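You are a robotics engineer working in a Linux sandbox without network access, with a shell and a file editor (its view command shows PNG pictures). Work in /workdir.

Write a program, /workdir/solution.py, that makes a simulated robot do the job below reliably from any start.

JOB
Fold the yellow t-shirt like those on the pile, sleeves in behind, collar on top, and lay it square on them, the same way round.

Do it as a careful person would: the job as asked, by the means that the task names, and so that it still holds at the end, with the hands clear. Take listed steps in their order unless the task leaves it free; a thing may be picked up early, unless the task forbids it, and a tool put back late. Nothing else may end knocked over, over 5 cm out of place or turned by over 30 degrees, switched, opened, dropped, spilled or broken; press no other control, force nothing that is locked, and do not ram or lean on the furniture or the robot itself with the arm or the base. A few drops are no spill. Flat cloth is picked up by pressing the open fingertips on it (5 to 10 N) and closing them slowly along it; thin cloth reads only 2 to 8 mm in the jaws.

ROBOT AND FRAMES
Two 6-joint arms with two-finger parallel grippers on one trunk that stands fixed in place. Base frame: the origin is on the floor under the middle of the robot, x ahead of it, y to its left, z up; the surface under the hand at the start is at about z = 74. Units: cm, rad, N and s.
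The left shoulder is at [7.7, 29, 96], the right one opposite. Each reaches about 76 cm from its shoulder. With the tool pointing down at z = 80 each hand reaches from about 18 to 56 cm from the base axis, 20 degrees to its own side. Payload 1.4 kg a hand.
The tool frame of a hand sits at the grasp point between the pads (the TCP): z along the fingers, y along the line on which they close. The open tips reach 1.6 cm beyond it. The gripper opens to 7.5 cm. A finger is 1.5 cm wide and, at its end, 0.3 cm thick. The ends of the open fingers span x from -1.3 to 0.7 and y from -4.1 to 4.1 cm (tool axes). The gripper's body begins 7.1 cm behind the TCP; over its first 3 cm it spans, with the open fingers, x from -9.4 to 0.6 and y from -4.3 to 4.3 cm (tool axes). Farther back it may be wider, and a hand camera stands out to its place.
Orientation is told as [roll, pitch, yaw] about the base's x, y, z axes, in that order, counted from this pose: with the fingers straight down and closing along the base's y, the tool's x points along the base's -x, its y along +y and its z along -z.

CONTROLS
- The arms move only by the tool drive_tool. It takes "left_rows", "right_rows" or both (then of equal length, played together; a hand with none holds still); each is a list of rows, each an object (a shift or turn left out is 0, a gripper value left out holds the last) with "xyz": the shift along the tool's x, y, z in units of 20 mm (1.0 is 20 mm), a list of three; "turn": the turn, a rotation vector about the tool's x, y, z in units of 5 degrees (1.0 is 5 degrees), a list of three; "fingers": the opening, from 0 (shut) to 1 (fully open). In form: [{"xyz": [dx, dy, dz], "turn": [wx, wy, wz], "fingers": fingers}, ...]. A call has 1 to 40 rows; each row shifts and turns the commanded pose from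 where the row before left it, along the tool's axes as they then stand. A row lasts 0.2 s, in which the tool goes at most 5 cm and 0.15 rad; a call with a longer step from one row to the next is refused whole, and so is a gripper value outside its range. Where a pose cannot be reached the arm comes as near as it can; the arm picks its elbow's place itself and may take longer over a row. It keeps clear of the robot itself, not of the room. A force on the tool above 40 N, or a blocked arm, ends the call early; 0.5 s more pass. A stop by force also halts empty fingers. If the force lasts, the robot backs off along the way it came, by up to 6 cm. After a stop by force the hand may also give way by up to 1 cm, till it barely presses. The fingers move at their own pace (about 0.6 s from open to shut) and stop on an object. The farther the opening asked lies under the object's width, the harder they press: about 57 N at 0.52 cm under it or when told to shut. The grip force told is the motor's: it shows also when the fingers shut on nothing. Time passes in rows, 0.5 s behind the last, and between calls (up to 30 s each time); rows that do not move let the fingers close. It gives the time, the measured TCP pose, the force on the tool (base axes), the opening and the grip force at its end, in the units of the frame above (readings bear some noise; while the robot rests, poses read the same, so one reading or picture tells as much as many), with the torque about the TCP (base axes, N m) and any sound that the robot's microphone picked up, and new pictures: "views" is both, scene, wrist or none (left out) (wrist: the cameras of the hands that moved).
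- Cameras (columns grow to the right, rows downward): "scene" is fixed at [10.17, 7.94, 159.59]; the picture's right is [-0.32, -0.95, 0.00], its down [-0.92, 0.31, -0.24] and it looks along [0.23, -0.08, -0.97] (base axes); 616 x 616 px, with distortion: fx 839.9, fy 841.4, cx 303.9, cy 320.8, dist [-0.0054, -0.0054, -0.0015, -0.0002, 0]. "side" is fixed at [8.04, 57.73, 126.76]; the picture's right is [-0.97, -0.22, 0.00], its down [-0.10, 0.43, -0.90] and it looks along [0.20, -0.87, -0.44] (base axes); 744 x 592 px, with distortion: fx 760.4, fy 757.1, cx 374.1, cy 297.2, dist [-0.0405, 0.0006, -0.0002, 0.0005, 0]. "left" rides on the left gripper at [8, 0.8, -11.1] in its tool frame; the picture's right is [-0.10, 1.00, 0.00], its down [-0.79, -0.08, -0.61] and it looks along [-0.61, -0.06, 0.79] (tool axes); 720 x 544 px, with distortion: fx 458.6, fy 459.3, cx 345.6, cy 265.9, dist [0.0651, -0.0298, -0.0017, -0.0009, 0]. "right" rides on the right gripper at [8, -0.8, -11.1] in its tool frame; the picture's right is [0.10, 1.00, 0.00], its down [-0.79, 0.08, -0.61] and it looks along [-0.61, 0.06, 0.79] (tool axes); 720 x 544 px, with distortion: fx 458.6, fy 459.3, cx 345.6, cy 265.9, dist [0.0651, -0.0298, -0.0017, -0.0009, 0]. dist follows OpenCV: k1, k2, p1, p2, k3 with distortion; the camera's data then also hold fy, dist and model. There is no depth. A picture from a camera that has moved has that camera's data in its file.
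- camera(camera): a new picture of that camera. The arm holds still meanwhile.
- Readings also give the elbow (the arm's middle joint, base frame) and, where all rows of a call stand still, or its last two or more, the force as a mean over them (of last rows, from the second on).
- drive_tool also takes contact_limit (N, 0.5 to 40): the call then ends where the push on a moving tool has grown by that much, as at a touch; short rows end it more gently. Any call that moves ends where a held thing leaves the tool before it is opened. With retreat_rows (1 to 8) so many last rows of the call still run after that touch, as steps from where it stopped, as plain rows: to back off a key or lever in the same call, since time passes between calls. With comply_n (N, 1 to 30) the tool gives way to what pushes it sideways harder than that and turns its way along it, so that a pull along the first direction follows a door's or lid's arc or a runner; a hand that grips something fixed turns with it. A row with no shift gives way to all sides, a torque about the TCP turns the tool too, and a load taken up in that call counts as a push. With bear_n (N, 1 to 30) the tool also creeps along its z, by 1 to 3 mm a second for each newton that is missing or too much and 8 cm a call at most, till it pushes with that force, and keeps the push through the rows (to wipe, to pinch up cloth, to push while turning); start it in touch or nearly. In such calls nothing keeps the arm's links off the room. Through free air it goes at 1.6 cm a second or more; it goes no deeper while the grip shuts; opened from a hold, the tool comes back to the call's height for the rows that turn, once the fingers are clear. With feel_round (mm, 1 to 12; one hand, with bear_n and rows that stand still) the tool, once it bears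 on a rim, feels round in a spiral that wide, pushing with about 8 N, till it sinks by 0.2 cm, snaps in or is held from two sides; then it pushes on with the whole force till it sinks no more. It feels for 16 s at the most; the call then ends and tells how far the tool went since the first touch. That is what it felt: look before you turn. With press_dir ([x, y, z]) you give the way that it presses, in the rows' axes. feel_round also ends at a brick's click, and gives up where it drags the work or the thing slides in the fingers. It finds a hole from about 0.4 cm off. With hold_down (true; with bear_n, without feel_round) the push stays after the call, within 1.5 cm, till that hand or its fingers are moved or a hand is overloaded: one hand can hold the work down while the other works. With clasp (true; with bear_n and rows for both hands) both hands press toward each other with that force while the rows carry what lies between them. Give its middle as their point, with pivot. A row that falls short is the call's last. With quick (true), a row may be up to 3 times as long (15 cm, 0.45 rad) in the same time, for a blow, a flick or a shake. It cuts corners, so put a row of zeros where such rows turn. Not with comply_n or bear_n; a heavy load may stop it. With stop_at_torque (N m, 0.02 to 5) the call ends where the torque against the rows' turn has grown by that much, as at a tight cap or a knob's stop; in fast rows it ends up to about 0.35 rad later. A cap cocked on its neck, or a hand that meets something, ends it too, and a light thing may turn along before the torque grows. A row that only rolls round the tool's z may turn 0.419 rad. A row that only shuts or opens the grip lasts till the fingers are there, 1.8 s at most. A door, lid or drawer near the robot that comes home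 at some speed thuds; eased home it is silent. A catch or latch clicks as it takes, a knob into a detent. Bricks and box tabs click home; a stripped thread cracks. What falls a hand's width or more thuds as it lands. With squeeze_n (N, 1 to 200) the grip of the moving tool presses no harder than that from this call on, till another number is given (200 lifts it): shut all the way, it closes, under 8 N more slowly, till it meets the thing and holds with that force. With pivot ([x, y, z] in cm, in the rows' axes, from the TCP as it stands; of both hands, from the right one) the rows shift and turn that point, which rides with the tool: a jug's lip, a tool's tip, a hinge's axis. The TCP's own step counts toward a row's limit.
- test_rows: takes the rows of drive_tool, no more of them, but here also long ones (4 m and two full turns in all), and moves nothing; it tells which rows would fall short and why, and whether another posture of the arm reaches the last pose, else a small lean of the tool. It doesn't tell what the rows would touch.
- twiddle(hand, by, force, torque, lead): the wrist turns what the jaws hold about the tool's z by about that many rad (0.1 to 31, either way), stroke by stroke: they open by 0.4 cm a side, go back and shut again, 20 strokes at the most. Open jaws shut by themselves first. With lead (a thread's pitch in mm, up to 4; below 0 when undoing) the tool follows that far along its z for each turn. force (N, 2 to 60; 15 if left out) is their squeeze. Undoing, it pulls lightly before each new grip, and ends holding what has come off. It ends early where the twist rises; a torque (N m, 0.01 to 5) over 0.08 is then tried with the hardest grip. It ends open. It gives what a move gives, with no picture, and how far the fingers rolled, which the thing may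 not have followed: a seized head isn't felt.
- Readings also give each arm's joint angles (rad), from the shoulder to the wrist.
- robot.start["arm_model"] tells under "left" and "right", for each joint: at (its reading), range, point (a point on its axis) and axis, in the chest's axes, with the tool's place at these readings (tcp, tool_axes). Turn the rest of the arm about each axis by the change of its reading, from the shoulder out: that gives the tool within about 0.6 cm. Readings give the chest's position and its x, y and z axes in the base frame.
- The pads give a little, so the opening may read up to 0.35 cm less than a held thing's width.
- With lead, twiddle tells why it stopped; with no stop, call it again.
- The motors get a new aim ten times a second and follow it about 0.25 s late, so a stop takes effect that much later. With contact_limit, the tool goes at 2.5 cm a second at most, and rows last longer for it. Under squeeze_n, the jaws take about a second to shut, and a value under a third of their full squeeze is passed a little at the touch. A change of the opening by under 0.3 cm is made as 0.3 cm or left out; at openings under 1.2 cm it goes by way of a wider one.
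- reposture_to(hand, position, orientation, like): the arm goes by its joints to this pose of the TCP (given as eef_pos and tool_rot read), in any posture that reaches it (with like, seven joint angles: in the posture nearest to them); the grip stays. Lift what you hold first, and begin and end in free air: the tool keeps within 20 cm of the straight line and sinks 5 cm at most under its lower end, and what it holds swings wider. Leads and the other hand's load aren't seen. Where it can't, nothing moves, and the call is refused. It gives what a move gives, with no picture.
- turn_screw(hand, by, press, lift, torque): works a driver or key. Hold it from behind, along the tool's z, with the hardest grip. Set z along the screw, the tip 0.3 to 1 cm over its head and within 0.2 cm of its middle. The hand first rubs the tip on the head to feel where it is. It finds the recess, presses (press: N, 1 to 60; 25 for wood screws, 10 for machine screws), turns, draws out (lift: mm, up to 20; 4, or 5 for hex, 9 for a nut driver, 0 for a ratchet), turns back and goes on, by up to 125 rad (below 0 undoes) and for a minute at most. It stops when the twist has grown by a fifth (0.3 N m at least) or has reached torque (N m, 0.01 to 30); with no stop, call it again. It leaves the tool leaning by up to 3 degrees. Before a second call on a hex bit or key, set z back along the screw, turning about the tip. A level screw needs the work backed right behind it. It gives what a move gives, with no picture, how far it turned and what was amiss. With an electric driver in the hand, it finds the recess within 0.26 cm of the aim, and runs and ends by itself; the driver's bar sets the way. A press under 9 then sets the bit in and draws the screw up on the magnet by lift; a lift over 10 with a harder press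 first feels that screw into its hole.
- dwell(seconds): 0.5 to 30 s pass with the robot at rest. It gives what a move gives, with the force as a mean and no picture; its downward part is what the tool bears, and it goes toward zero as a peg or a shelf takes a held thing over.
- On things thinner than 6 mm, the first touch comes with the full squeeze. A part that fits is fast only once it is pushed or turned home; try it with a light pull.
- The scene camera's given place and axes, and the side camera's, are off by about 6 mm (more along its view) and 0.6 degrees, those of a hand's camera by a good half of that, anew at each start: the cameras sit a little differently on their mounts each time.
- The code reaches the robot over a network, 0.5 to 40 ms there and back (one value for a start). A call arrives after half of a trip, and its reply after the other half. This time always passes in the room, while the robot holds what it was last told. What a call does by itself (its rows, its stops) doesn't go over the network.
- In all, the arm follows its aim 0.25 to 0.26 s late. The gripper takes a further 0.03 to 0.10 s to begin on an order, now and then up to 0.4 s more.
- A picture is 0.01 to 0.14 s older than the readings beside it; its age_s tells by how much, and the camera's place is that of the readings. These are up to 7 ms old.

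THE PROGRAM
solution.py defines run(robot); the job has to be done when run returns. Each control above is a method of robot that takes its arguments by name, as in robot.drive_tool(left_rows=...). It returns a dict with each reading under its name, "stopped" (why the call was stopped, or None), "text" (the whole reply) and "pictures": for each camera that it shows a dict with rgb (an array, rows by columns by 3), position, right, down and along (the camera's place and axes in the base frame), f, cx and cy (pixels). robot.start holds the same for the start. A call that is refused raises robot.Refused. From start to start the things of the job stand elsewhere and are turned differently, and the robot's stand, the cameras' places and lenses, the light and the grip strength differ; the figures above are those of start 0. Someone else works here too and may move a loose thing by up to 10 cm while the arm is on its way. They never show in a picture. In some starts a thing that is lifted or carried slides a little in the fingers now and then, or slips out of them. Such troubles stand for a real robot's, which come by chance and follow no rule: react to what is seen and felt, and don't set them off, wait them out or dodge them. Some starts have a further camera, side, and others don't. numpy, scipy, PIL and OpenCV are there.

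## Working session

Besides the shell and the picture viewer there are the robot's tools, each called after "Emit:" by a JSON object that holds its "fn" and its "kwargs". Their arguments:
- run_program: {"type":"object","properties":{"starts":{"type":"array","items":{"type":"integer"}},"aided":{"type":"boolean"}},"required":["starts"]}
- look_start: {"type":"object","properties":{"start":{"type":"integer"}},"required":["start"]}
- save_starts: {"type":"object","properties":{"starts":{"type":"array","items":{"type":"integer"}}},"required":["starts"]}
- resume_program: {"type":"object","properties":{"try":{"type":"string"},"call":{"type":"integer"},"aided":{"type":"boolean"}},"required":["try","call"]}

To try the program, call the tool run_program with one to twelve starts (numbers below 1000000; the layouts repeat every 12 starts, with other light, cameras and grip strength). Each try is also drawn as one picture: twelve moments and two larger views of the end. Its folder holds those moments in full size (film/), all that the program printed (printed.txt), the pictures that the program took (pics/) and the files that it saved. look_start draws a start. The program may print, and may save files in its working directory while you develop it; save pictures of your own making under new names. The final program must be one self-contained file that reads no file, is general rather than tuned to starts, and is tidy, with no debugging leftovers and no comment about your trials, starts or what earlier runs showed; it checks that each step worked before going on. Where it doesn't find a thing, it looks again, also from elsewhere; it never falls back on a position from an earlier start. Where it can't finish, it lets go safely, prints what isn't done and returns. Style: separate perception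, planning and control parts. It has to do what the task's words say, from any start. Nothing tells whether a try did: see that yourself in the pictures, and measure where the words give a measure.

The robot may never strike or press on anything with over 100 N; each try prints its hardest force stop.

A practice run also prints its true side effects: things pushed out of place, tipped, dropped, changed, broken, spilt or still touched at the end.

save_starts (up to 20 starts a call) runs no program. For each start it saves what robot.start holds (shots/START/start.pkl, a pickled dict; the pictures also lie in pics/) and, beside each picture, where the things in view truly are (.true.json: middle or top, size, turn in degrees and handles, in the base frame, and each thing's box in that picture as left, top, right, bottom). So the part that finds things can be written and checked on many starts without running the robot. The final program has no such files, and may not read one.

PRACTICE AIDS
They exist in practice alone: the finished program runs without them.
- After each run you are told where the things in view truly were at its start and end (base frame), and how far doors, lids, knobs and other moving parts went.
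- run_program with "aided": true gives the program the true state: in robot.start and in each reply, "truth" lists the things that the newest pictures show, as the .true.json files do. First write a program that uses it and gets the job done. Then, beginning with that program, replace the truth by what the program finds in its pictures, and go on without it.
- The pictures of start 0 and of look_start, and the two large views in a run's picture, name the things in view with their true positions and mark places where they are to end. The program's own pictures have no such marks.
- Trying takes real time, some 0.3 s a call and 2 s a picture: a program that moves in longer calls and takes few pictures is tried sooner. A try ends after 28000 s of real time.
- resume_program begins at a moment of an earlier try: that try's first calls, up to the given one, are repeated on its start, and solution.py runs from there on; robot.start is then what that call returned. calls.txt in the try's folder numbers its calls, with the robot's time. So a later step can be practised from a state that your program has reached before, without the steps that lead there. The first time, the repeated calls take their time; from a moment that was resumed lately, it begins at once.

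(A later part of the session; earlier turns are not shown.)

```bash
cd /workdir && cat src/c1_scene.py src/f_control.py
```

```text
# ======================================================================================
# Perception: the table and what lies on it
# ======================================================================================

class Room:
    """Where the table is bare, and how high the arms have to keep over each place."""

    GRID = Grid((-10, -90), (110, 90), 1.0)
    THINGS, WALL = 9.0, 70.0

    def __init__(self):
        self.seen = np.zeros((2,) + self.GRID.shape, bool)      # as bare table, as shirt
        self.pile = None
        self.margin = self.heights = None

    def add(self, view):
        classes = view.from_above(self.GRID, 0.0)[0]
        steep = unit(view.position - above(self.GRID.points(), 0.0))[..., 2] > 0.4
        self.seen |= [ndimage.binary_opening(classes == kind) & steep for kind in (TABLE, YELLOW)]

    def update(self):
        points = self.GRID.points()
        free = largest_part(self.seen.any(0))
        table = self.GRID.hull(points[free & self.seen[0]])
        free = ndimage.binary_closing(free, iterations=2) & table
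        home = length(np.abs(points) - [6, 30]) < 32
        things = self.GRID.grow(table, -2.0) & ~free
        heights = np.where(self.GRID.hull(points[table | home]), self.THINGS * things, self.WALL)
        if self.pile is not None:
            heights[self.GRID.fill(self.pile.corners(2.5))] = self.pile.height + 1.0
            free &= ~self.GRID.fill(self.pile.corners(1.0))
        self.heights = TABLE_Z + ndimage.maximum_filter(heights, 5)
        self.margin = self.GRID.depth(free)

    def height(self, points):
        return self.GRID.read(self.heights, points)

    def clearance(self, points):
        """How far inside the bare table points lie."""
        return self.GRID.read(self.margin, points)


class TopView:
    """A shirt as seen from straight above, pieced together from views."""

    def __init__(self, grid, height, colour=YELLOW):
        self.grid, self.height, self.colour = grid, height, colour
        self.classes = np.zeros(grid.shape, np.uint8)
        self.pattern = np.zeros(grid.shape, np.float32)
        self.colours = np.zeros(grid.shape + (3,), np.uint8)  # DEV

    def add(self, view):
        """Fills in what is not yet known."""
        classes, shade = view.from_above(self.grid, self.height)
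        hidden = self.grid.grow(self.grid.grow(classes <= UNKNOWN, -0.45), 0.9)
        cloth = (classes == self.colour).astype(np.float32)
        cells = 0.8 / self.grid.step
        level = cv2.GaussianBlur(shade * cloth, (0, 0), cells) / (cv2.GaussianBlur(cloth, (0, 0), cells) + 1e-4)
        new = ~self.known & ~hidden
        self.classes[new] = classes[new]
        self.pattern[new] = (np.tanh(8 * (shade - level)) * cloth)[new]
        self.colours[new] = cv2.remap(view.rgb, view.project(above(self.grid.points(), self.height)).astype(np.float32), None, cv2.INTER_LINEAR)[new]  # DEV
        return self

    @property
    def known(self):
        return self.classes != NOTHING

    def shirt_mask(self):
        """The shirt with its print."""
        cloth, blue = largest_part(ndimage.binary_opening(self.classes == self.colour, iterations=2)), self.classes == BLUE
        if cloth.any():
            printed = ndimage.binary_propagation(self.grid.grow(cloth, 0.3) & blue, mask=blue)
            cloth |= printed & self.grid.hull(self.grid.outline(cloth))
        return ndimage.binary_fill_holes(self.grid.grow(self.grid.grow(cloth, 0.3), -0.3) | cloth)

    def blind_spots(self):
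        """Places where the shirt runs on out of sight, the widest gap first."""
        cloth = self.shirt_mask()
        labels, count = ndimage.label(self.grid.grow(cloth, 0.8) & ~cloth & ~self.known)
        parts = sorted((np.argwhere(labels == label + 1) for label in range(count)), key=len, reverse=True)
        return [self.grid.place(part[length(part - part.mean(0)).argmin()])
                for part in parts if len(part) * self.grid.step ** 2 > 1.0]

    def finish(self):
        """Measures the shirt, once all views are in."""
        self.cloth = self.shirt_mask()
        if self.grid.area(self.cloth) < 60:
            raise Trouble("the shirt is not in sight")
        self.area, self.depth = self.grid.area(self.cloth), self.grid.depth(self.cloth)
        self.outline = self.grid.outline(self.cloth)
        self.edge = resample(self.outline, 130)
        self.points = self.grid.place(np.argwhere(self.cloth))
        self.centre = self.points.mean(0)
        printed = np.argwhere((self.depth > 0.4) & (self.classes == BLUE))
        self.print_at = self.grid.place(printed.mean(0)) if len(printed) * self.grid.step ** 2 > 3 else None
        return self

    def marks(self):
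        """Layers by which views are matched: the cloth's edge and the pattern on it."""
        cloth, known = (self.classes == self.colour).astype(np.float32), self.known.astype(np.float32)
        cells = 0.8 / self.grid.step
        edge = cloth - cv2.GaussianBlur(cloth, (0, 0), cells) / (cv2.GaussianBlur(known, (0, 0), cells) + 1e-4)
        return np.dstack([edge * known, 0.3 * self.pattern])

    def offset(self, view, centre, radius, reach):
        """The shift that lays the view on this one about centre, and how well they then agree (0 to 1)."""
        step = self.grid.step
        rim, half = int(reach / step), int(radius / step)
        first = np.round(self.grid.cells(centre)).astype(int) - half
        other = TopView(Grid(self.grid.place(first), self.grid.place(first + 2 * half), step), self.height, self.colour).add(view)
        pad = half + rim
        window = tuple(slice(low + pad - rim, low + pad + 2 * half + rim) for low in first)
        layers = np.pad(np.dstack([self.marks(), self.known]), ((pad, pad), (pad, pad), (0, 0)))[window]
        marks, known, other_marks = layers[..., :2], layers[..., 2], other.marks()

        def slide(wide, narrow):
            return cv2.matchTemplate(np.ascontiguousarray(wide, np.float32), narrow.astype(np.float32), cv2.TM_CCORR)

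        energy = slide((marks ** 2).sum(-1), other.known) + slide(known, (other_marks ** 2).sum(-1))
        agreement = 2 * slide(marks, other_marks) / (energy + 0.3 / step ** 2)
        shifts = (np.moveaxis(np.indices(agreement.shape), 0, -1) - rim) * step
        best = np.unravel_index((agreement - 0.1 * (length(shifts) / reach) ** 2).argmax(), agreement.shape)
        return shifts[best], float(agreement[best])


# ======================================================================================
# Control: the arms
# ======================================================================================

class Arms:
    """Drives the two arms by fingertip poses and keeps track of what they were last told."""

    MAX_ROWS = 40

    def __init__(self, robot, planner, calibration):
        self.robot, self.planner, self.calibration = robot, planner, calibration
        self.reading = dict(robot.start)
        self.sent = {hand: self.read_pose(hand) for hand in HANDS}      # in the robot's own figures
        self.told = {}                                                  # the same, corrected
        self.recalibrate()

    def recalibrate(self, hands=HANDS):
        self.told.update({hand: self.calibration.true_pose(hand, *self.sent[hand]) for hand in hands})

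    def read_pose(self, hand):
        """Fingertip position and tool axes as read."""
        axes = Rotation.from_euler("xyz", self.reading[hand + "_tool_rot"]).as_matrix() @ FINGERS_DOWN
        return np.array(self.reading[hand + "_eef_pos"]) + TIP * axes[:, 2], axes

    def pose(self, hand):
        return self.calibration.true_pose(hand, *self.read_pose(hand))

    def tip(self, hand):
        return self.pose(hand)[0]

    def opening(self, hand):
        return self.reading[hand + "_gripper_width"]

    def force(self, hand):
        return np.array(self.reading[hand + "_wrist_force"])

    def rows(self, hand, track):
        """Rows that follow a track, and the pose that they end in as the robot counts."""
        tip, axes = self.sent[hand]
        rows = []
        for *pose, fingers in track:
            next_tip, next_axes = self.calibration.read_pose(hand, *pose)
            shift = axes.T @ ((next_tip - TIP * next_axes[:, 2]) - (tip - TIP * axes[:, 2]))
            rows.append({"xyz": (shift / 2).round(4).tolist(),
                         "turn": (rotation_vector(axes.T @ next_axes) / math.radians(5)).round(4).tolist()})
            if fingers is not None:
                rows[-1]["fingers"] = float(fingers)
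            tip, axes = next_tip, next_axes
        return rows, (tip, axes)

    def play(self, tracks, **options):
        """Plays tracks (hand: a tip, axes and fingers for each row). Returns whether a touch ended them."""
        count = len(next(iter(tracks.values())))
        for first in range(0, count, self.MAX_ROWS):
            rows = {hand: self.rows(hand, track[first:first + self.MAX_ROWS]) for hand, track in tracks.items()}
            reply = self.robot.drive_tool(**{hand + "_rows": rows[hand][0] for hand in rows}, **options)
            self.reading.update(reply)
            stopped = reply["stopped"] or next((text for key, text in reply.items() if "out of reach" in key), "")
            touched = "contact_limit" in options and "as much as was asked" in stopped
            for hand, (_, end) in rows.items():
                if touched:
                    (tip, axes), way = self.sent[hand], unit(end[0] - self.sent[hand][0])
                    self.sent[hand] = tip + way * (way @ (self.read_pose(hand)[0] - tip)), axes
                else:
                    self.sent[hand] = self.read_pose(hand) if stopped else self.without_drift(hand, *end)
                    if "bear_n" in options:
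                        self.sent[hand][0][2] = self.read_pose(hand)[0][2]
            self.recalibrate(rows)
            trace(self, reply, rows)  # DEV
            if touched:
                return True
            if stopped:
                raise Trouble("a move ended early: " + str(stopped))
        return False

    def without_drift(self, hand, sent_tip, sent_axes):
        """In free air the tool rests near its command; what lies beyond that is an error in our books."""
        if length(self.force(hand)) > 6.0:
            return sent_tip, sent_axes
        tip, axes = self.read_pose(hand)
        shift, turn = tip - sent_tip, rotation_vector(axes @ sent_axes.T)
        return (sent_tip + unit(shift) * max(0.0, length(shift) - 0.7),
                rotation(unit(turn) * max(0.0, length(turn) - 0.035)) @ sent_axes)

    def in_reach(self, tracks):
        count = len(next(iter(tracks.values())))
        picks = np.unique(np.linspace(count - 1, 0, self.MAX_ROWS).round().astype(int))
        rows = {hand + "_rows": self.rows(hand, [track[i] for i in picks])[0] for hand, track in tracks.items()}
        verdict = self.robot.test_rows(**rows)["text"]
        if "fall short" in verdict: log("  TEST", verdict[:200])  # DEV
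        return "fall short" not in verdict

    def move(self, goals, speed=4.0, **options):
        """Moves through goals (hand: Goal or list of them) at so many cm a row; widens the margins where need be."""
        goals = {hand: list(way) if isinstance(way, (list, tuple)) else [way] for hand, way in goals.items()}
        for caution in (0.0, 1.2, 2.5):
            self.planner.caution = caution
            tracks, violation = self.planner.plan(self.told, goals, speed)
            self.planner.caution = 0.0
            if violation > 0.15: log("  violation", round(violation, 2))  # DEV
            if violation < 1.6 + caution and self.in_reach(tracks):
                return self.play(tracks, **options)
        raise Trouble("no safe way for the arms")

    def shift(self, shifts, speed=2.0, fingers=None, **options):
        """Moves hands straight by shifts (hand: vector) without turning them."""
        count = max(1, math.ceil(max(length(np.asarray(shift, float)) for shift in shifts.values()) / speed))
        return self.play({hand: [(self.told[hand][0] + np.asarray(shift) * i / count, self.told[hand][1],
                                  fingers and fingers[hand])
                                 for i in range(1, count + 1)] for hand, shift in shifts.items()}, **options)

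    def settle(self, hands):
        self.shift({hand: np.zeros(3) for hand in hands})

    def view(self, camera):
        reply = self.robot.camera(camera=camera)
        self.reading["truth"] = reply.get("truth", [])  # DEV
        return self.calibration.apply(View(camera, reply["pictures"][camera],
                                           self.read_pose(camera) if camera in HANDS else None))
```

```bash
cd /workdir && cat src/g_skills.py src/h_job.py
```

```text
# ======================================================================================
# Control: looking
# ======================================================================================

class Eyes:
    """Moves the cameras to where they can see, and hands their views to perception."""

    AREA = Grid((8, -62), (92, 76), 0.15)
    STEEP = (0.0, -0.3, 0.0)
    FILL_POSTURES = (STEEP, (1.2, -0.1, 0.25), (-1.2, -0.1, -0.25), STEEP)
    SCAN = (((36, -36), (-0.5, -0.2, 0)), ((58, -12), (0, 0, 0)), ((36, 38), (0.5, -0.2, 0)), ((58, 24), (0, 0, 0)))
    CALIBRATION_POSTURES = ((-1.4, 0.0, 0.3, 42), (-0.7, 0.5, -0.3, 28), (0.0, -0.2, 0.0, 42),
                            (0.7, 0.5, 0.3, 28), (1.4, 0.0, -0.3, 42))

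    def __init__(self, arms, room):
        self.arms, self.room, self.planner = arms, room, arms.planner

    def rise(self, hand):
        tip = self.arms.told[hand][0]
        return Goal(np.r_[tip[:2], max(tip[2], TABLE_Z + TRAVEL)], fingers=1.0)

    def park(self, hands=HANDS):
        """Takes hands aside, out of the scene camera's and each other's way."""
        goals = {hand: Goal(np.array([28.0, 44 * SIDE[hand], TABLE_Z + 26]), yaw=-0.6 * SIDE[hand]) for hand in hands}
        goals = {hand: [self.rise(hand), goal] for hand, goal in goals.items()
                 if length(goal.tip - self.arms.told[hand][0]) > 2}
        if goals:
            self.arms.move(goals)

    def look(self, hand, target, distance=40.0, posture=STEEP):
        self.park([OTHER[hand]])
        goal = self.planner.viewpoint(hand, target, distance, posture, self.arms.told[OTHER[hand]])
        self.arms.move({hand: [self.rise(hand), goal]})
        self.arms.settle([hand])
        return self.arms.view(hand)

    def nearer_hand(self, point):
        return min(HANDS, key=lambda hand: self.planner.arms[hand].distance(point))

    def look_around(self, targets):
        """Views of targets (place, height, distance, posture) that can be had; they add to the map of the room."""
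        views = []
        for place, height, distance, posture in targets:
            try:
                views.append(self.look(self.nearer_hand(place), above(place, height), distance, posture))
            except Trouble:
                log("  skipped a view")  # DEV
                continue
            self.room.add(views[-1])
        self.room.update()
        return views

    def scan_table(self):
        return self.look_around((place, 0, 48, posture) for place, posture in self.SCAN)

    def survey(self, height=0.6):
        """The whole shirt from above."""
        self.park()
        top = TopView(self.AREA, height).add(self.arms.view("scene"))
        if self.AREA.area(top.shirt_mask()) < 20:
            for view in self.scan_table():
                top.add(view)
        for posture in self.FILL_POSTURES:
            spots = top.blind_spots()
            if not spots:
                break
            view = self.look(self.nearer_hand(spots[0]), above(spots[0], 0), posture=posture)
            shift, agreement = top.offset(view, spots[0], 14, 3.0)
            log("  fill", spots[0], shift, round(agreement, 2))  # DEV
            if agreement > 0.2:
                view.position = view.position + np.r_[shift, 0]
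            top.add(view)
        top.finish()
        dump(self.arms, top)  # DEV
        return top

    def survey_stack(self, colour, near):
        """The top shirt of the pile from above."""
        views = self.look_around((near, 5, 48, posture) for posture in self.FILL_POSTURES[:3])
        if not views:
            raise Trouble("there is no view of the pile")
        top = top_of_stack(views, colour, near)
        for posture in self.FILL_POSTURES[:2]:
            for view in self.look_around((spot, top.height, 42, posture) for spot in top.blind_spots()[:1]):
                top.add(view).finish()
        dump(self.arms, top)  # DEV
        return top

    def calibrate(self, centre):
        """Views the shirt from many sides, to learn the cameras' and the joints' errors and the table's extent."""
        self.park()
        views = [self.arms.view("scene")]
        for hand in HANDS:
            for *posture, distance in self.CALIBRATION_POSTURES:
                try:
                    views.append(self.look(hand, above(centre, 2), distance, posture))
                except Trouble:
                    log("  skipped a view")  # DEV
                    continue
        used = self.arms.calibration.fit(views, centre)
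        log("  used", "".join(name[0] for name in used), {k: np.r_[np.degrees(e[:6]), e[6:9]] if len(e) > 6 else np.r_[np.degrees(e[:3]), e[3:]] for k, e in self.arms.calibration.errors.items()})  # DEV
        self.arms.recalibrate()
        self.room.seen[:] = False
        for view in views:
            self.room.add(view)
        self.room.update()
        return views


# ======================================================================================
# Control: handling cloth
# ======================================================================================

class Hands:
    """Takes, carries and lays cloth."""

    HOVER = 4.5
    EMPTY = 0.06         # jaws that read less hold nothing

    def __init__(self, arms, eyes):
        self.arms, self.eyes, self.planner = arms, eyes, arms.planner
        self.held = {}       # for each hand that holds cloth, its yaw against the heading of the lane
        self.gap = 0.0       # between the hands

    def aim(self, top, pinches):
        """Brings the hands over their pinches; returns what close views add to each place."""
        axes, cost = self.planner.pinch_axes(pinches)
        log("  pinch", {h: (p.place, np.degrees(wrap(yaw_and_lean(axes[h])[0] - heading(p.outward) + np.pi / 2) % np.pi + np.pi / 2).round() % 180 - 90, np.degrees(yaw_and_lean(axes[h])[1]).round()) for h, p in pinches.items()}, round(cost, 2))  # DEV
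        mark([p.place for p in pinches.values()])  # DEV
        self.eyes.park([hand for hand in HANDS if hand not in pinches])
        self.arms.move({hand: [self.eyes.rise(hand), Goal(above(pinch.middle, TRAVEL), fingers=1.0),
                               Goal(above(pinch.middle, pinch.height + self.HOVER), axes[hand])]
                        for hand, pinch in pinches.items()})
        self.arms.settle(pinches)
        corrections = {}
        for hand, pinch in pinches.items():
            shift, agreement = top.offset(self.arms.view(hand), pinch.place, 8, 2.5)
            log("  close", hand, shift, round(agreement, 2))  # DEV
            corrections[hand] = -shift * np.clip(4 * agreement - 0.8, 0, 0.9)
        return corrections

    def take(self, top, grasp, least=EMPTY, press=6.0):
        """Presses the open fingertips on the cloth and closes them along it."""
        if not grasp.pinches:
            raise Trouble("no hold on the shirt is within reach")
        pinches, sweeps, shifts = grasp.pinches, {}, {}
        corrections = self.aim(top, pinches)
        for hand, pinch in pinches.items():
            closing = unit(self.arms.told[hand][1][:2, 1])
            sweeps[hand] = -closing * np.sign(closing @ pinch.outward) * pinch.opening / 2
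            shifts[hand] = np.r_[pinch.place - sweeps[hand] + corrections[hand] - self.arms.tip(hand)[:2], -2.0]
        self.arms.shift(shifts, speed=0.8, fingers={hand: pinch.opening / JAW for hand, pinch in pinches.items()})
        for hand, pinch in pinches.items():
            tip, axes = self.arms.told[hand]
            wait = [(tip, axes, None)] * math.ceil(4 + (tip[2] - TABLE_Z) / 0.32)
            shut = [(tip + np.r_[sweeps[hand], 0] * part, axes, pinch.opening / JAW * (1 - part))
                    for part in np.linspace(0.2, 1, 5)]
            self.arms.play({hand: wait + shut}, bear_n=press, press_dir=(axes.T @ -UP).tolist())
            self.held[hand] = yaw_and_lean(axes)[0] - grasp.frame.turn
        self.gap = grasp.gap
        log("  HELD", [self.arms.opening(hand) for hand in pinches], round(self.gap, 1))  # DEV
        if min(self.arms.opening(hand) for hand in pinches) < least:
            self.release()
            raise Missed("a pinch took no hold")

    def move(self, goals, speed):
        self.arms.move(goals, speed)
        if min(self.arms.opening(hand) for hand in self.held) < self.EMPTY:
            raise Trouble("the shirt slipped out of the fingers")

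    def carry(self, stations, speed=2.5):
        """Goes through stations (lane, so far ahead, so high), with the hands side by side across each lane."""
        def goal(hand, lane, ahead, height):
            return Goal(above(lane.to_table((ahead, SIDE[hand] * self.gap / 2)), height),
                        yaw=self.held[hand] + lane.turn if len(self.held) > 1 else None)
        self.move({hand: [goal(hand, *station) for station in stations] for hand in self.held}, speed)

    def follow(self, lane, path, speed=2.5):
        self.carry([(lane, *point) for point in path], speed)

    def stretch(self, widest):
        """Draws the hands apart till the cloth holds them back, then gives a little."""
        while True:
            line = self.arms.told["left"][0] - self.arms.told["right"][0]
            if length(line) > widest or length(line) - length(self.arms.tip("left") - self.arms.tip("right")) > 0.9:
                break
            self.arms.shift({hand: 0.6 * SIDE[hand] * unit(line) for hand in HANDS})
        log("  GAP", round(self.gap, 1), round(length(line), 1))  # DEV
        self.gap = length(line) - 1.2

    def lay(self, lay, lane, slack=0.0):
        """Lifts the held cloth clear, pulls it taut by up to slack, lays it along the lane and lets go."""
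        self.arms.shift({hand: 5 * UP for hand in self.held})
        self.follow(lane, lay.path[:1], 3.5)
        if len(self.held) > 1:
            self.stretch(self.gap + slack)
        self.follow(lane, lay.path[1:], 3.0)
        self.release()

    def release(self, hands=HANDS):
        hands = [hand for hand in hands if self.held.pop(hand, None) is not None]
        if hands:
            openings = {hand: max(2.5, self.arms.opening(hand)) / JAW for hand in hands}
            self.arms.shift({hand: np.zeros(3) for hand in hands}, fingers=openings)
            self.arms.shift({hand: 5 * UP for hand in hands}, speed=1.5)


# ======================================================================================
# The job
# ======================================================================================

class Job:
    """Each step looks at the shirt, checks the step before it, acts, and returns the step that comes next."""

    MAX_STEPS = 40
    STRIP_WIDTH = 17.4

    def __init__(self, robot):
        self.start = robot.start
        self.start = start_of(robot)  # DEV
        models = {hand: ArmModel(self.start, hand) for hand in HANDS}
        self.room = Room()
        planner = MotionPlanner(models, self.room)
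        self.arms = Arms(robot, planner, Calibration(models))
        self.eyes = Eyes(self.arms, self.room)
        self.hands = Hands(self.arms, self.eyes)
        self.grasps, self.sites, self.recogniser = Grasps(planner), Sites(planner), Recogniser()
        self.lane = None         # of the last lay by one tip
        self.tip_lays = 0        # so many of these in a row
        self.face_up = False     # known from the last lay, whether or not the print shows
        self.expected = None     # how the last step was to leave the shirt

    def run(self):
        step, misses = self.get_bearings, 0
        step = restore(self) or step  # DEV
        for _ in range(self.MAX_STEPS):
            if checkpoint(self, step): return True  # DEV
            try:
                step, misses = step(), 0
            except Trouble as trouble:
                log("  TROUBLE", trouble)  # DEV
                misses = misses + 1 if isinstance(trouble, Missed) else 0
                if not 0 < misses < 3:
                    self.let_go()
                    step = self.spread if self.room.pile else self.get_bearings
            if step is None:
                return True
        return False

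    def let_go(self):
        """After trouble: cloth that still hangs from a hand is laid on the table."""
        self.tip_lays, self.face_up = 0, False
        hanging = [hand for hand in self.hands.held if self.arms.opening(hand) > Hands.EMPTY
                   and self.arms.tip(hand)[2] > TABLE_Z + 10]
        try:
            self.hands.release([hand for hand in HANDS if hand not in hanging[:1]])
            if hanging:
                self.eyes.park([OTHER[hanging[0]]])
                self.lay_by_one_tip()
        except Trouble:
            self.hands.release()

    def get_bearings(self):
        views = [View(name, picture) for name, picture in self.start["pictures"].items()]
        for view in views:
            self.room.add(view)
        self.room.update()
        views = self.eyes.calibrate(self.eyes.survey(2.0).centre) + self.eyes.scan_table()
        self.find_pile(find_patch(views, RED, 5.0, self.room.heights < TABLE_Z + Room.WALL))
        return self.spread

    def find_pile(self, near):
        if near is None:
            raise Trouble("the pile is not in sight")
        self.room.pile = pile_in(self.eyes.survey_stack(RED, near))
        self.room.update()
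        log("  PILE", show(self.room.pile))  # DEV

    # Spreading the shirt out, and the first side's fold

    def spread(self):
        top = self.eyes.survey(0.6 if self.lane else 2.0)
        layout = self.recogniser.layout(top)
        log("  LAYOUT", show(layout), top.print_at, self.face_up)  # DEV
        if layout.misfit < 1.0:
            grasp = self.grasps.flap_line(top, layout)
            if grasp.cost < AWKWARD:
                return self.lay_by_flap_line(top, grasp)
        if layout.misfit < 1.3:
            grasp = self.grasps.side_corners(top, layout)
            if grasp.cost < AWKWARD:
                self.lay_by_both_hands(top, grasp, BY_CORNERS, 8)
                return self.spread
        if self.tip_lays >= 2:
            grasp = self.grasps.ends(top, self.lane.axis)
            if grasp.cost < AWKWARD and grasp.gap > 39:
                self.lay_by_both_hands(top, grasp, BY_BOTH_ENDS, 50 - grasp.gap)
                return self.spread
        hand_costs = {hand: self.sites.lane(BY_ONE_TIP, [hand], 0)[1] for hand in HANDS}
        self.hands.take(top, self.grasps.tip(top, self.lane.origin if self.tip_lays else top.centre, hand_costs))
        self.lay_by_one_tip()
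        return self.spread

    def lay_by_one_tip(self):
        """The point that hung lowest comes to lie at the lane's far end; it is mostly a corner."""
        self.lane, self.hands.gap = self.sites.lane(BY_ONE_TIP, self.hands.held, 0)[0], 0.0
        log("  LAY one tip", show(self.lane))  # DEV
        self.hands.lay(BY_ONE_TIP, self.lane)
        self.tip_lays, self.face_up = self.tip_lays + 1, False

    def lay_by_both_hands(self, top, grasp, lay, slack):
        lane = self.sites.lane(lay, HANDS, grasp.gap + slack / 2, grasp.collar)[0]
        log("  LAY", {id(BY_CORNERS): "corners", id(BY_BOTH_ENDS): "ends", id(BY_FLAP_LINE): "flap"}[id(lay)], show(lane), grasp.collar)  # DEV
        self.hands.take(top, grasp)
        self.hands.lay(lay, lane, slack)
        self.tip_lays, self.face_up = 0, False
        return lane

    def lay_by_flap_line(self, top, grasp):
        """Turns the shirt over; the side beyond the hands falls in on top of it."""
        was_face_up = self.face_up or top.print_at is not None
        lane = self.lay_by_both_hands(top, grasp, BY_FLAP_LINE, 6)
        self.face_up = not was_face_up
        if self.face_up:
            return self.spread
        self.expected = Layout(lane.to_table((5.0, 0.8 * grasp.collar)), lane.turn + grasp.collar * np.pi / 2,
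                               np.array([(grasp.collar * np.pi / 2, FLAP_LINE)]))
        return self.fold_second_side

    # Folding

    def fold_second_side(self):
        top = self.eyes.survey()
        layout = self.expected.fitted(top)
        log("  ONE FLAP", show(layout), top.print_at)  # DEV
        angle, line = layout.folds[0]
        if layout.misfit > 0.9 or abs(math.cos(angle)) > 0.15 or abs(line - FLAP_LINE) > 1.8 or top.print_at is not None:
            raise Trouble("the first side is not folded in neatly")
        side = -np.sign(math.sin(angle))
        grasp = self.grasps.free_side(top, layout, side)
        self.hands.take(top, grasp)
        lean = 1.0 * side * left_of(layout.axis)
        self.hands.move({hand: [Goal(tip, yaw=self.hands.held[hand] + grasp.frame.turn, lean=lean) for tip in way]
                         for hand, way in side_fold_ways(top, layout, grasp, side, self.STRIP_WIDTH).items()}, 2.5)
        self.hands.release()
        self.expected = layout
        return self.fold_in_half

    def fold_in_half(self):
        top = self.eyes.survey(1.0)
        strip = Packet.around(top, self.expected.turn)
        log("  STRIP", show(strip))  # DEV
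        if np.abs(strip.size - [37.5, self.STRIP_WIDTH]).max() > 3.0 or strip.filled < 0.8:
            raise Trouble("the sides are not folded in neatly")
        site, least = self.sites.halving_site(strip)
        if abs(wrap(strip.turn - site.turn)) > 0.3 or length(strip.origin - site.origin) > 6 \
                or self.sites.halving_cost(strip, strip.size) > least + 3:
            return self.draw_strip(top, strip, site)
        grasp = self.grasps.end_corners(top, strip, 2.3, 3.0, height=0.8)
        lane, pull = Frame(grasp.frame.origin, strip.turn + np.pi), self.sites.room_behind(strip, strip.size)[0]
        hem = np.mean([edge_at(top, strip.to_table((-strip.size[0] / 2, side * 6.0)), lane.axis) for side in (1, -1)], 0)
        self.hands.take(top, grasp)
        lane = Frame(lane.to_table((-pull, 0)), grasp.frame.turn)
        log("  HALVE", show(lane), round(pull, 1))  # DEV
        self.hands.follow(lane, ((pull, 1.8), (0, 1.8))[:2 * (pull > 1)] + halving_path(length(hem - grasp.frame.origin) - 1.5))
        self.hands.release()
        self.expected = lane
        return self.lay_on_pile

    def draw_strip(self, top, strip, site):
        """Draws the strip by both its ends to the site, or as far toward it as the wrists allow."""
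        def toward(part):
            return Frame(strip.origin + part * (site.origin - strip.origin), strip.turn + part * wrap(site.turn - strip.turn))

        for part in (1.0, 0.75, 0.5):
            grasp = self.grasps.strip_ends(top, strip, toward(part))
            if grasp.cost < AWKWARD:
                break
        log("  DRAW", show(site), part)  # DEV
        self.hands.take(top, grasp)
        middle, twist = strip.to_local(grasp.frame.origin), grasp.frame.turn - strip.turn
        self.hands.carry([(Frame(frame.to_table(middle), frame.turn + twist), 0, 2.0)
                          for frame in map(toward, np.linspace(0, part, 6))], 2.0)
        self.hands.release()
        self.expected = toward(part)
        return self.fold_in_half

    def lay_on_pile(self):
        self.find_pile(self.room.pile.origin)
        top = self.eyes.survey(1.5)
        packet, pile = Packet.around(top, self.expected.turn), self.room.pile
        log("  PACKET", show(packet), None if top.print_at is None else packet.to_local(top.print_at))  # DEV
        if np.abs(packet.size - pile.size).max() > 3.5 or packet.filled < 0.75 or top.print_at is None:
            raise Trouble("the shirt is not folded neatly")
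        grasp = self.grasps.end_corners(top, packet, 2.5, 4.0, height=0.8)
        self.hands.take(top, grasp, least=0.3)
        held = packet.to_local(grasp.frame.origin)
        drop, level = held[0] + packet.size[0] / 2 + 1.3, pile.height + 1.0
        lane = Frame(pile.to_table(held - [drop - 1.0, 0]), pile.turn + wrap(grasp.frame.turn - packet.turn))
        self.hands.follow(grasp.frame, raising_path(drop, level + 4))
        self.hands.follow(lane, [(0.5, drop + level + 4)])
        self.hands.follow(lane, lowering_path(drop, level), 2.0)
        self.hands.release()
        return self.inspect

    def inspect(self):
        pile = self.room.pile
        top = self.eyes.survey_stack(YELLOW, pile.origin)
        packet = Packet.around(top, pile.turn)
        log("  FINAL", show(packet), pile.to_local(packet.origin), np.degrees(wrap(packet.turn - pile.turn)).round(1))  # DEV
        self.eyes.park()


def run(robot):
    if not Job(robot).run():
        print("The shirt is not folded and laid on the pile.")
```

```bash
cd /workdir && cat dev/devtools.py tools/build.py tools/brief.py tools/tops.py dev/maps.py dev/fake.py tools/sub.py
```

```text
import json,glob,time,os,pickle,numpy as np,cv2
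from scipy.spatial.transform import Rotation as _R
np.set_printoptions(precision=1,suppress=True,linewidth=250,legacy='1.25')
_log=None; _t=[time.time()]; T0=time.time(); N=[0]
def log(*a):
    global _log
    if not os.getcwd().startswith('/workdir/runs'): return print(*a)
    if _log is None: _log=open('log.txt','a')
    print(*a,file=_log,flush=True)
def truth(arms,name='yellow'):
    for t in arms.reading.get('truth',[]):
        if name in t['name']: return t
def tlog(arms):
    y=truth(arms)
    if y: log('  T',y['own_corners'],y['neck'],y['lies_open'],y['top_z']); return np.array(y['own_corners']),np.array(y['neck'])
def trace(arms,reply,hands):
    H=('left','right')
    with open('cmd.jsonl','a') as f: f.write(json.dumps({'t':arms.reading['time_s'],'p':{h:arms.read_pose(h)[0].tolist() for h in H},'sent':{h:[arms.sent[h][0].tolist(),arms.sent[h][1].tolist()] for h in H}})+'\n')
    o=f"t={reply['time_s']} ({time.time()-_t[0]:.0f}s)"; _t[0]=time.time()
    for h in hands:
        p,R=arms.pose(h); c,C=arms.told[h]
        o+=f" {h[0]}:{p} e{p-c} {np.degrees(np.linalg.norm(_R.from_matrix(R@C.T).as_rotvec())):.1f}d F{arms.force(h).round(0)} w{arms.opening(h)}"
    ex={k[:150]:str(v)[:100] for k,v in reply.items() if k not in arms.robot.start and k not in('pictures','truth','text') and not any(w in k for w in('allow','mean','stop'))}
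    log(o.replace('  ',' '),(reply['stopped'] or '')[:80].replace('the force on the tool changed by as much as was asked','touch'),ex or '')
def dump(arms,top):
    N[0]+=1; tlog(arms)
    cl=top.cloth
    if not cl.any(): return
    c=np.argwhere(cl); lo=np.maximum(c.min(0)-60,0); hi=c.max(0)+60; sl=(slice(lo[0],hi[0]),slice(lo[1],hi[1]))
    pickle.dump(dict(low=top.grid.place(lo),step=top.grid.step,height=top.height,classes=top.classes[sl],pattern=top.pattern[sl].astype(np.float16),colours=top.colours[sl],truth=arms.reading.get('truth'),t=arms.reading['time_s']),open(f'top{N[0]:02d}.pkl','wb'))
    log('  SURVEY',N[0],'area',round(top.grid.area(cl)),'t',arms.reading['time_s'],'cpu',round(time.process_time()),'real',round(time.time()-T0))
def mark(points):
    f=f'top{N[0]:02d}.pkl'
    if os.path.exists(f): d=pickle.load(open(f,'rb')); d['marks']=points; pickle.dump(d,open(f,'wb'))
def save_state(**k): pickle.dump(k,open('state.pkl','wb'))
def resume(arms):
    H=('left','right'); found=None
    if arms.reading['time_s']>0:
        best=9
        for f in sorted(glob.glob(f'/workdir/runs/*_start{start_no()}/cmd.jsonl')):
            for l in open(f):
                e=json.loads(l)
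                if 'sent' in e and abs(e['t']-arms.reading['time_s'])<20:
                    d=max(np.abs(np.array(e['p'][h])-arms.read_pose(h)[0]).max() for h in H)+0.01*abs(e['t']-arms.reading['time_s'])
                    if d<=best: best=d; arms.sent={h:(np.array(e['sent'][h][0]),np.array(e['sent'][h][1])) for h in H}; found=f
        log('match',round(best,2))
        log('resumed',found)
        st=pickle.load(open(os.path.dirname(found)+'/state.pkl','rb')); pickle.dump(st,open('state.pkl','wb'))
        if len(st['errors']['left'])==12: st['errors']=pickle.load(open(f'/workdir/dev/err{start_no()}.pkl','rb'))
        arms.calibration.adopt(st['errors']); arms.recalibrate()
        return st
def start_of(robot):
    return robot.start if 'arm_model' in robot.start else pickle.load(open(f'/workdir/shots/{start_no() if start_no()<60 else 0}/start.pkl','rb'))
def start_no(): return int(os.getcwd().split('start')[-1].split('_')[0])
def overlay(view,pts,name,marks=()):
    im=view.rgb[...,::-1].copy()
    for p in view.project(pts):
        if abs(p).max()<2000: cv2.circle(im,tuple(int(x) for x in p),1,(255,0,255),-1)
    for m in marks: cv2.drawMarker(im,tuple(int(x) for x in view.project(np.asarray(m))),(255,255,0),cv2.MARKER_CROSS,14,1)
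    cv2.imwrite(name,im)
def show(f):
    o=f'({f.origin[0]:.1f},{f.origin[1]:.1f},{np.degrees(f.turn)%360:.0f})'
    if hasattr(f,'folds'): o+=' folds'+str([(round(np.degrees(a)%360),round(float(d),1)) for a,d in f.folds])+f' misfit {f.misfit:.2f}'
    if hasattr(f,'size'): o+=f' size {f.size} h{f.height} fill {f.filled:.2f} stray {f.stray:.1f}'
    return o
def _pack(x): return (type(x).__name__,dict(x.__dict__)) if hasattr(x,'origin') else x
def _unpack(x,G): return G[x[0]](**x[1]) if isinstance(x,tuple) else x
KEYS=('lane','tip_lays','face_up','expected'); CFG={'stop':(),'max_t':1e9,'steps':99}
def calls():
    return CFG.get('calls',0)
def checkpoint(job,step):
    t=job.arms.reading['time_s']; log('STEP',step.__name__,'t',t,'call',calls())
    st=dict(step=step.__name__,errors=job.arms.calibration.errors,seen=job.room.seen,pile=_pack(job.room.pile),sent=job.arms.sent,t=t,call=calls(),
            p={h:job.arms.read_pose(h)[0] for h in('left','right')},**{k:_pack(getattr(job,k)) for k in KEYS})
    pickle.dump(st,open(f'state{calls():04d}.pkl','wb')); CFG['steps']-=1
    return step.__name__ in CFG['stop'] or t>CFG['max_t'] or CFG['steps']<0
def restore(job):
    A=job.arms; t=A.reading['time_s']
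    class Counting:
        def __init__(s,r): s.r=r
        def __getattr__(s,k):
            f=getattr(s.r,k)
            if not callable(f) or k=='Refused': return f
            def g(**kw): CFG['calls']=calls()+1; return f(**kw)
            return g
    A.robot=Counting(A.robot)
    if t==0: return None
    best=(9,)
    for f in sorted(glob.glob(f'/workdir/runs/*_start{start_no()}/state0*.pkl')):
        s=pickle.load(open(f,'rb')); d=max(np.abs(s['p'][h]-A.read_pose(h)[0]).max() for h in s['p'])+0.01*abs(s['t']-t)
        if d<best[0]-1e-6: best=(d,f,s)
    d,f,s=best; log('resumed',f,round(d,2)); G=type(job).__init__.__globals__; CFG['calls']=s['call']
    A.sent=s['sent']; A.calibration.adopt(s['errors']); A.recalibrate(); job.room.seen=s['seen']; job.room.pile=_unpack(s['pile'],G); job.room.update()
    for k in KEYS:
        if k in s: setattr(job,k,_unpack(s[k],G))
    return getattr(job,s['step'])
def variant(first): return int(os.path.basename(os.getcwd())[:3])-first
def start_of(robot):
    if 'arm_model' in robot.start:
        if os.getcwd().startswith('/workdir/runs'): pickle.dump({k:v for k,v in robot.start.items() if k in('arm_model','chest position')},open(f'/workdir/dev/models/{start_no()}.pkl','wb'))
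        return robot.start
    return pickle.load(open(f'/workdir/dev/models/{start_no()}.pkl','rb'))
"""build.py dev [exp.py | python text] | lib | final"""
import sys,glob,re,os
src=''.join(open(f).read() for f in sorted(glob.glob('/workdir/src/*.py')))
if sys.argv[1]=='final':
    src=''.join(l for l in src.splitlines(True) if not l.rstrip().endswith('# DEV'))
    open('/workdir/solution.py','w').write(src)
else:
    src="import sys; sys.path.insert(0,'/workdir/dev')\nfrom devtools import *\n"+src
    open('/workdir/dev/lib.py','w').write(src)
    src+='''
_run=run
def run(robot):
    import traceback
    try: _run(robot)
    except Exception: log(traceback.format_exc()[-900:]); print('EXC')
    log('END cpu',round(time.process_time()),'real',round(time.time()-T0))
'''
    for a in sys.argv[2:]: src+='\n'+(open(a).read() if os.path.exists(a) else a)+'\n'
    if sys.argv[1]=='dev': open('/workdir/solution.py','w').write(src)
"""brief.py run [starts]: one line per start"""
import sys,glob,re
dirs=sorted(glob.glob(f'/workdir/runs/{sys.argv[1]}_start*'),key=lambda d:int(d.split('start')[-1]))
if len(sys.argv)>2: dirs=[d for d in dirs if d.split('start')[-1] in sys.argv[2:]]
for d in dirs:
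    o=d.split('/')[-1][4:].replace('start','')+': '; t=0
    for l in open(d+'/log.txt'):
        l=l.strip()
        if l.startswith('STEP'): t=l.split()[3]; c=l.split()[5]
        if l.startswith('LAY '): o+={'one':'A','ends':'B','corners':'C','flap':'D'}[l.split()[1]]
        if l.startswith('ONE FLAP'): o+=f' E@{c}'
        if l.startswith('DRAW'): o+=f' draw@{c}'
        if l.startswith('HALVE'): o+=f' half@{c}'
        if l.startswith('PACKET'): o+=f' P@{c}'
        if l.startswith('FINAL'): o+=' '+re.sub(r'FINAL \S+','FIN',l)
        if l.startswith('TROUBLE'): o+=' !'+l[8:48]+'! '
        if 'leant' in l: o+=' LEANT '
        if l.startswith('Traceback') or 'Error' in l: o+=' EXC '+l[:80]
        if l.startswith('END'): o+=f' |t{t} '+l[4:]
    print(o)
"""tops.py run [starts] : sheet of surveys, one row per start"""
import sys,glob,pickle,cv2,numpy as np,re,os
sys.path.insert(0,'/workdir/tools'); from sheet import sheet
def render(f,size=62,marks=True,res=0.15):
    d=pickle.load(open(f,'rb')); im=d['colours']; st=d['step']; n=int(size/st)
    c=np.argwhere(d['classes']==3); ctr=(c.min(0)+c.max(0))//2 if len(c) else np.array(im.shape[:2])//2
    P=np.pad(im,((n,n),(n,n),(0,0))); lo=ctr-n//2; o=P[lo[0]+n:lo[0]+2*n,lo[1]+n:lo[1]+2*n][::-1,::-1,::-1].copy(); low=d['low']+lo*st
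    o=np.clip(o*(150/max(np.percentile(o[...,2],90),60)),0,255).astype(np.uint8)
    px=lambda p:(int(n-1-(p[1]-low[1])/st),int(n-1-(p[0]-low[0])/st))
    for v in range(-60,100,10):
        cv2.putText(o,str(v),(px([0,v])[0]-8,n-3),0,0.35,(255,255,255)); cv2.putText(o,str(v),(0,px([v,0])[1]+3),0,0.35,(255,255,255))
    y=[t for t in (d['truth'] or []) if 'yellow' in t['name']]; lab=''
    if y and marks:
        for p,col in zip(y[0]['own_corners']+[y[0]['neck']],[(0,0,255)]*2+[(255,0,0)]*2+[(255,255,255)]): cv2.circle(o,px(p),4,col,1 if p[2]<74.35 else 2)
        lab=str(y[0]['lies_open'])
    for p in d.get('marks',[]): cv2.drawMarker(o,px(p),(255,0,255),cv2.MARKER_CROSS,10,2)
    return o,lab
if __name__=='__main__':
    run=sys.argv[1]; w=int(os.environ.get('W',250)); size=float(os.environ.get('S',56)); sel=os.environ.get('K')
    dirs=sorted(glob.glob(f'/workdir/runs/{run}_start*'),key=lambda d:int(d.split('start')[-1]))
    if len(sys.argv)>2: dirs=[d for d in dirs if d.split('start')[-1] in sys.argv[2:]]
    rows=[eval(f"sorted(glob.glob(d+'/top*.pkl'))[{sel or ':'}]") for d in dirs]; m=max(map(len,rows)); T=[];L=[]
    cols=int(os.environ.get('C',0))
    for d,r in zip(dirs,rows):
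        for k in range(len(r) if cols else m):
            if k<len(r): o,lab=render(r[k],size); T.append(o); L.append(d.split('start')[-1]+':'+r[k][-6:-4]+' '+lab)
            else: T.append(np.zeros((9,9,3),np.uint8)); L.append('')
    sheet(T,cols or m,w,'/workdir/v/a.jpg',L)
import sys,glob,pickle; sys.path.insert(0,'/workdir/dev'); sys.path.insert(0,'/workdir/tools')
from lib import *
import devtools
def make(n):
    S=pickle.load(open(f'/workdir/dev/models/{n}.pkl','rb')); s=pickle.load(open(sorted(glob.glob(f'/workdir/runs/051_start{n}/state0*.pkl'))[1],'rb'))
    models={h:ArmModel(S,h) for h in HANDS}; room=Room(); room.seen=s['seen']; room.pile=devtools._unpack(s['pile'],globals()); room.update()
    Calibration(models).adopt(s['errors']); return MotionPlanner(models,room)
def canvas(room,k=3):
    im=np.dstack([np.clip((room.heights-74)*12,0,200),(room.margin>0)*120,(room.margin>0)*60]).astype(np.uint8)[10:105,25:160][::-1,::-1]
    im=cv2.resize(im,None,fx=k,fy=k,interpolation=0); px=lambda p:(int((69.5-p[1])*k),int((94.5-p[0])*k))
    def poly(P,c,closed=True): cv2.polylines(im,[np.array([px(p) for p in P])],closed,c,1)
    poly(room.pile.corners(),(0,0,255)); poly([room.pile.origin,room.pile.to_table((9,0))],(0,0,255))
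    for s in (1,-1): poly(np.array([7.7,29*s])+62*direction(np.linspace(-1.6,1.6,30)),(128,128,128),False)
    poly([(24,-60),(24,60)],(128,128,128)); return im,poly
if __name__=='__main__':
    from sheet import sheet
    sheet([canvas(make(n).room)[0] for n in range(12)],4,405,'/workdir/v/a.jpg',[str(n) for n in range(12)])
"""A stand-in robot that only follows rows, to catch errors before a run."""
import sys,os,pickle,json,glob,numpy as np,time
from scipy.spatial.transform import Rotation as R
FD=np.diag([-1.,1,-1])
class Fake:
    class Refused(Exception): pass
    def __init__(s,n):
        s.start=pickle.load(open(f'/workdir/shots/{n}/start.pkl','rb')); s.r={k:v for k,v in s.start.items() if k not in('pictures','arm_model')}
        d=json.load(open(f'/workdir/shots/{n}/pics/000_scene.true.json')); s.start['truth']=s.r['truth']=d if isinstance(d,list) else d['things']; s.r['stopped']=None
        s.p0={h:s.pose(h) for h in('left','right')}
        from cam import Cam; import cv2
        s.world=None
        for k in ('side','left','right','scene'):
            im=Cam(s.start['pictures'][k]).ortho(74,0,100,-70,70,0.1); hsv=cv2.cvtColor(im,cv2.COLOR_RGB2HSV); ok=(hsv[...,1]>45)&(hsv[...,2]>30)
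            if s.world is None: s.world=im*0+np.uint8([75,100,85]); s.world[850:]=50; s.world[:150]=150
            s.world[ok]=im[ok]
    def pose(s,h): return np.array(s.r[h+'_eef_pos']),R.from_euler('xyz',s.r[h+'_tool_rot']).as_matrix()@FD
    def drive_tool(s,**k):
        s.r['stopped']=None
        for h in('left','right'):
            p,a=s.pose(h)
            for row in k.get(h+'_rows',[]):
                assert np.linalg.norm(row['xyz'])*2<=5*(3 if k.get('quick') else 1) and np.linalg.norm(row['turn'])*0.0873<=0.15*(3 if k.get('quick') else 1),row
                p=p+a@np.array(row['xyz'])*2; a=a@R.from_rotvec(np.radians(5)*np.array(row['turn'])).as_matrix()
                if 'fingers' in row: s.r[h+'_gripper_width']=max(0.3,7.5*row['fingers'])
                if 'contact_limit' in k and ((p+1.6*a[:,2])[2]<74.1 or len(k)>2 and np.linalg.norm(p-s.pose('left' if h=='right' else 'right')[0])>25): s.r['stopped']='as much as was asked'; break
            if 'bear_n' in k and h+'_rows' in k: p[2]=74.2-1.6*a[2,2]
            s.r[h+'_eef_pos']=p.tolist(); s.r[h+'_tool_rot']=R.from_matrix(a@FD).as_euler('xyz').tolist()
        s.r['time_s']=round(s.r['time_s']+0.5+0.2*max(len(k.get(h+'_rows',[])) for h in('left','right')),1)
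        return dict(s.r)
    def test_rows(s,**k): return {'text':'every row is in reach'}
    def camera(s,camera):
        from cam import Cam; import cv2
        pic=dict(s.start['pictures'][camera])
        if camera in s.p0:
            (p0,a0),(p,a)=s.p0[camera],s.pose(camera); T=a@a0.T
            pic['position']=p+T@(pic['position']-p0)
            for k in('right','down','along'): pic[k]=T@pic[k]
        c=Cam(pic); h,w=c.rgb.shape[:2]; uv=np.stack(np.meshgrid(np.arange(w),np.arange(h)),-1).astype(float); P=c.onplane(uv,74)
        pic['rgb']=cv2.remap(s.world,((70-P[...,1])/.1).astype(np.float32),((100-P[...,0])/.1).astype(np.float32),cv2.INTER_LINEAR)
        return {'pictures':{camera:pic},'truth':s.r['truth']}
if __name__=='__main__':
    sys.path[:0]=['/workdir','/workdir/dev']; n=int(sys.argv[1]); d=f'/tmp/fake_start{n}'; os.system(f'rm -rf {d}; mkdir {d}'); os.chdir(d)
    import solution; t=time.time(); solution.run(Fake(n)); print('done',time.time()-t)
def sub(p,*pairs):
    s=open(p).read()
    for a,b in pairs:
        assert a in s,(p,a)
        s=s.replace(a,b)
    open(p,'w').write(s)
```

```bash
cd /workdir && ls runs | sed 's/_start.*//' | uniq -c | tail -60 | tr '\n' ' '; ls exp; python3 tools/build.py lib && python3 dev/maps.py
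```

```text
      1 002       1 003       1 004       1 005       1 006       1 007       1 008       1 009       1 010       1 011       4 012       1 013       8 014       3 015      10 018      10 019       1 020       1 021       1 022       1 023       1 024       1 025       1 026       1 027       1 028       1 029       1 030       1 031       1 032       1 033       1 034       1 035       1 036       1 037       1 038       1 039       1 040       1 041       1 042       1 043       1 044       1 045       1 046       1 047       1 048       1 049      12 050      12 051 calib.py
common.py
e1.py
e10.py
e11.py
e12.py
e13.py
e14.py
e15.py
e16.py
e2.py
e3.py
e4.py
e5.py
e6.py
e7.py
e8.py
e9.py
```

View /workdir/v/a.jpg

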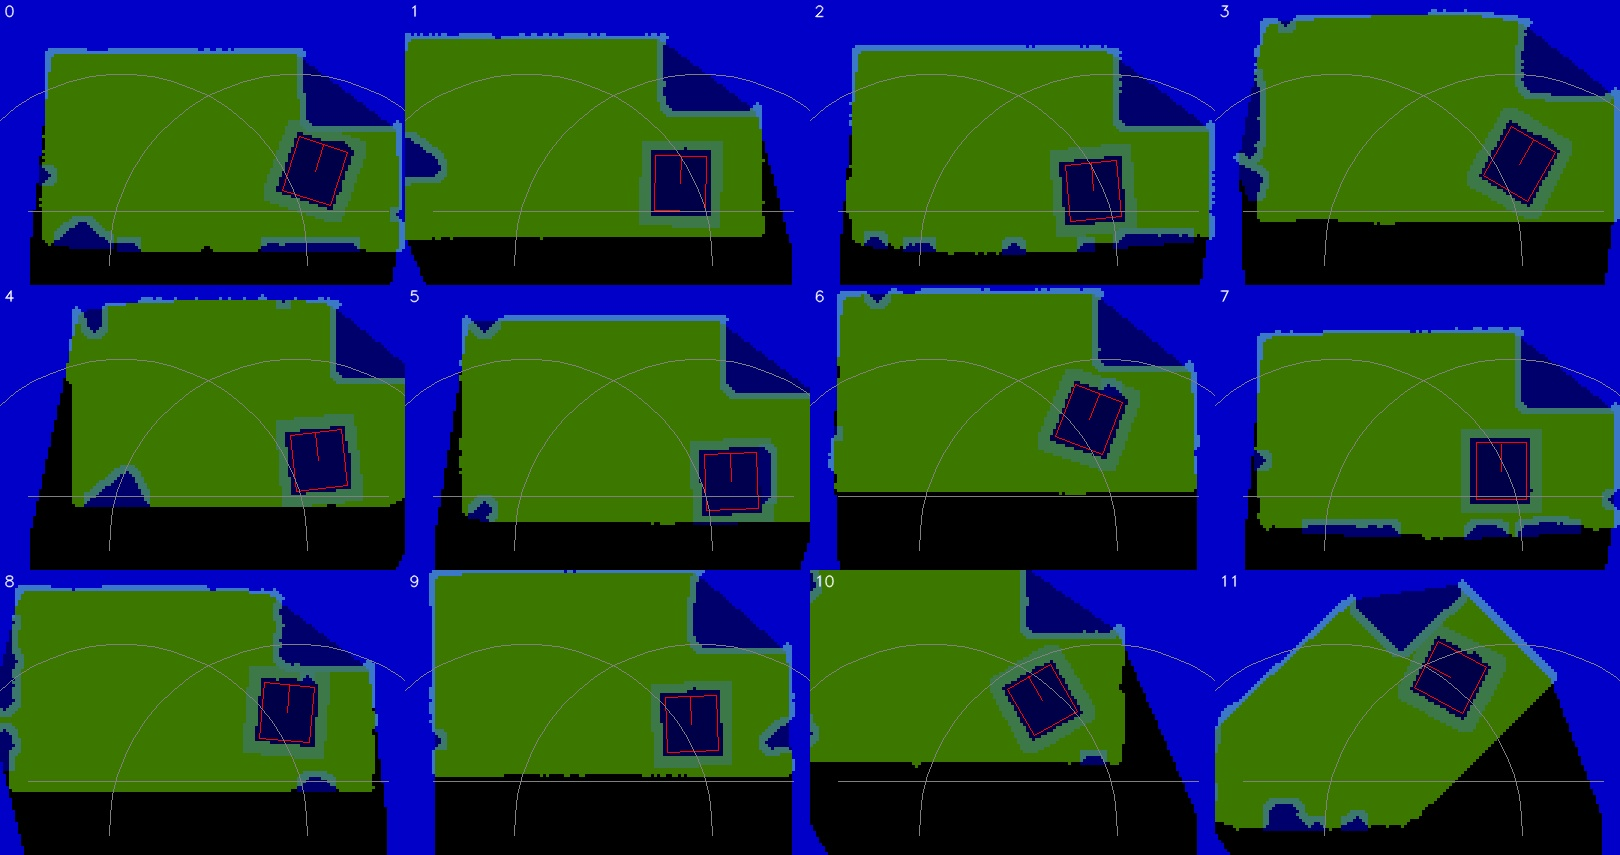

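```bash
cd /workdir && W=190 S=62 C=10 python3 tools/tops.py 019
```

```text
(no output)
```

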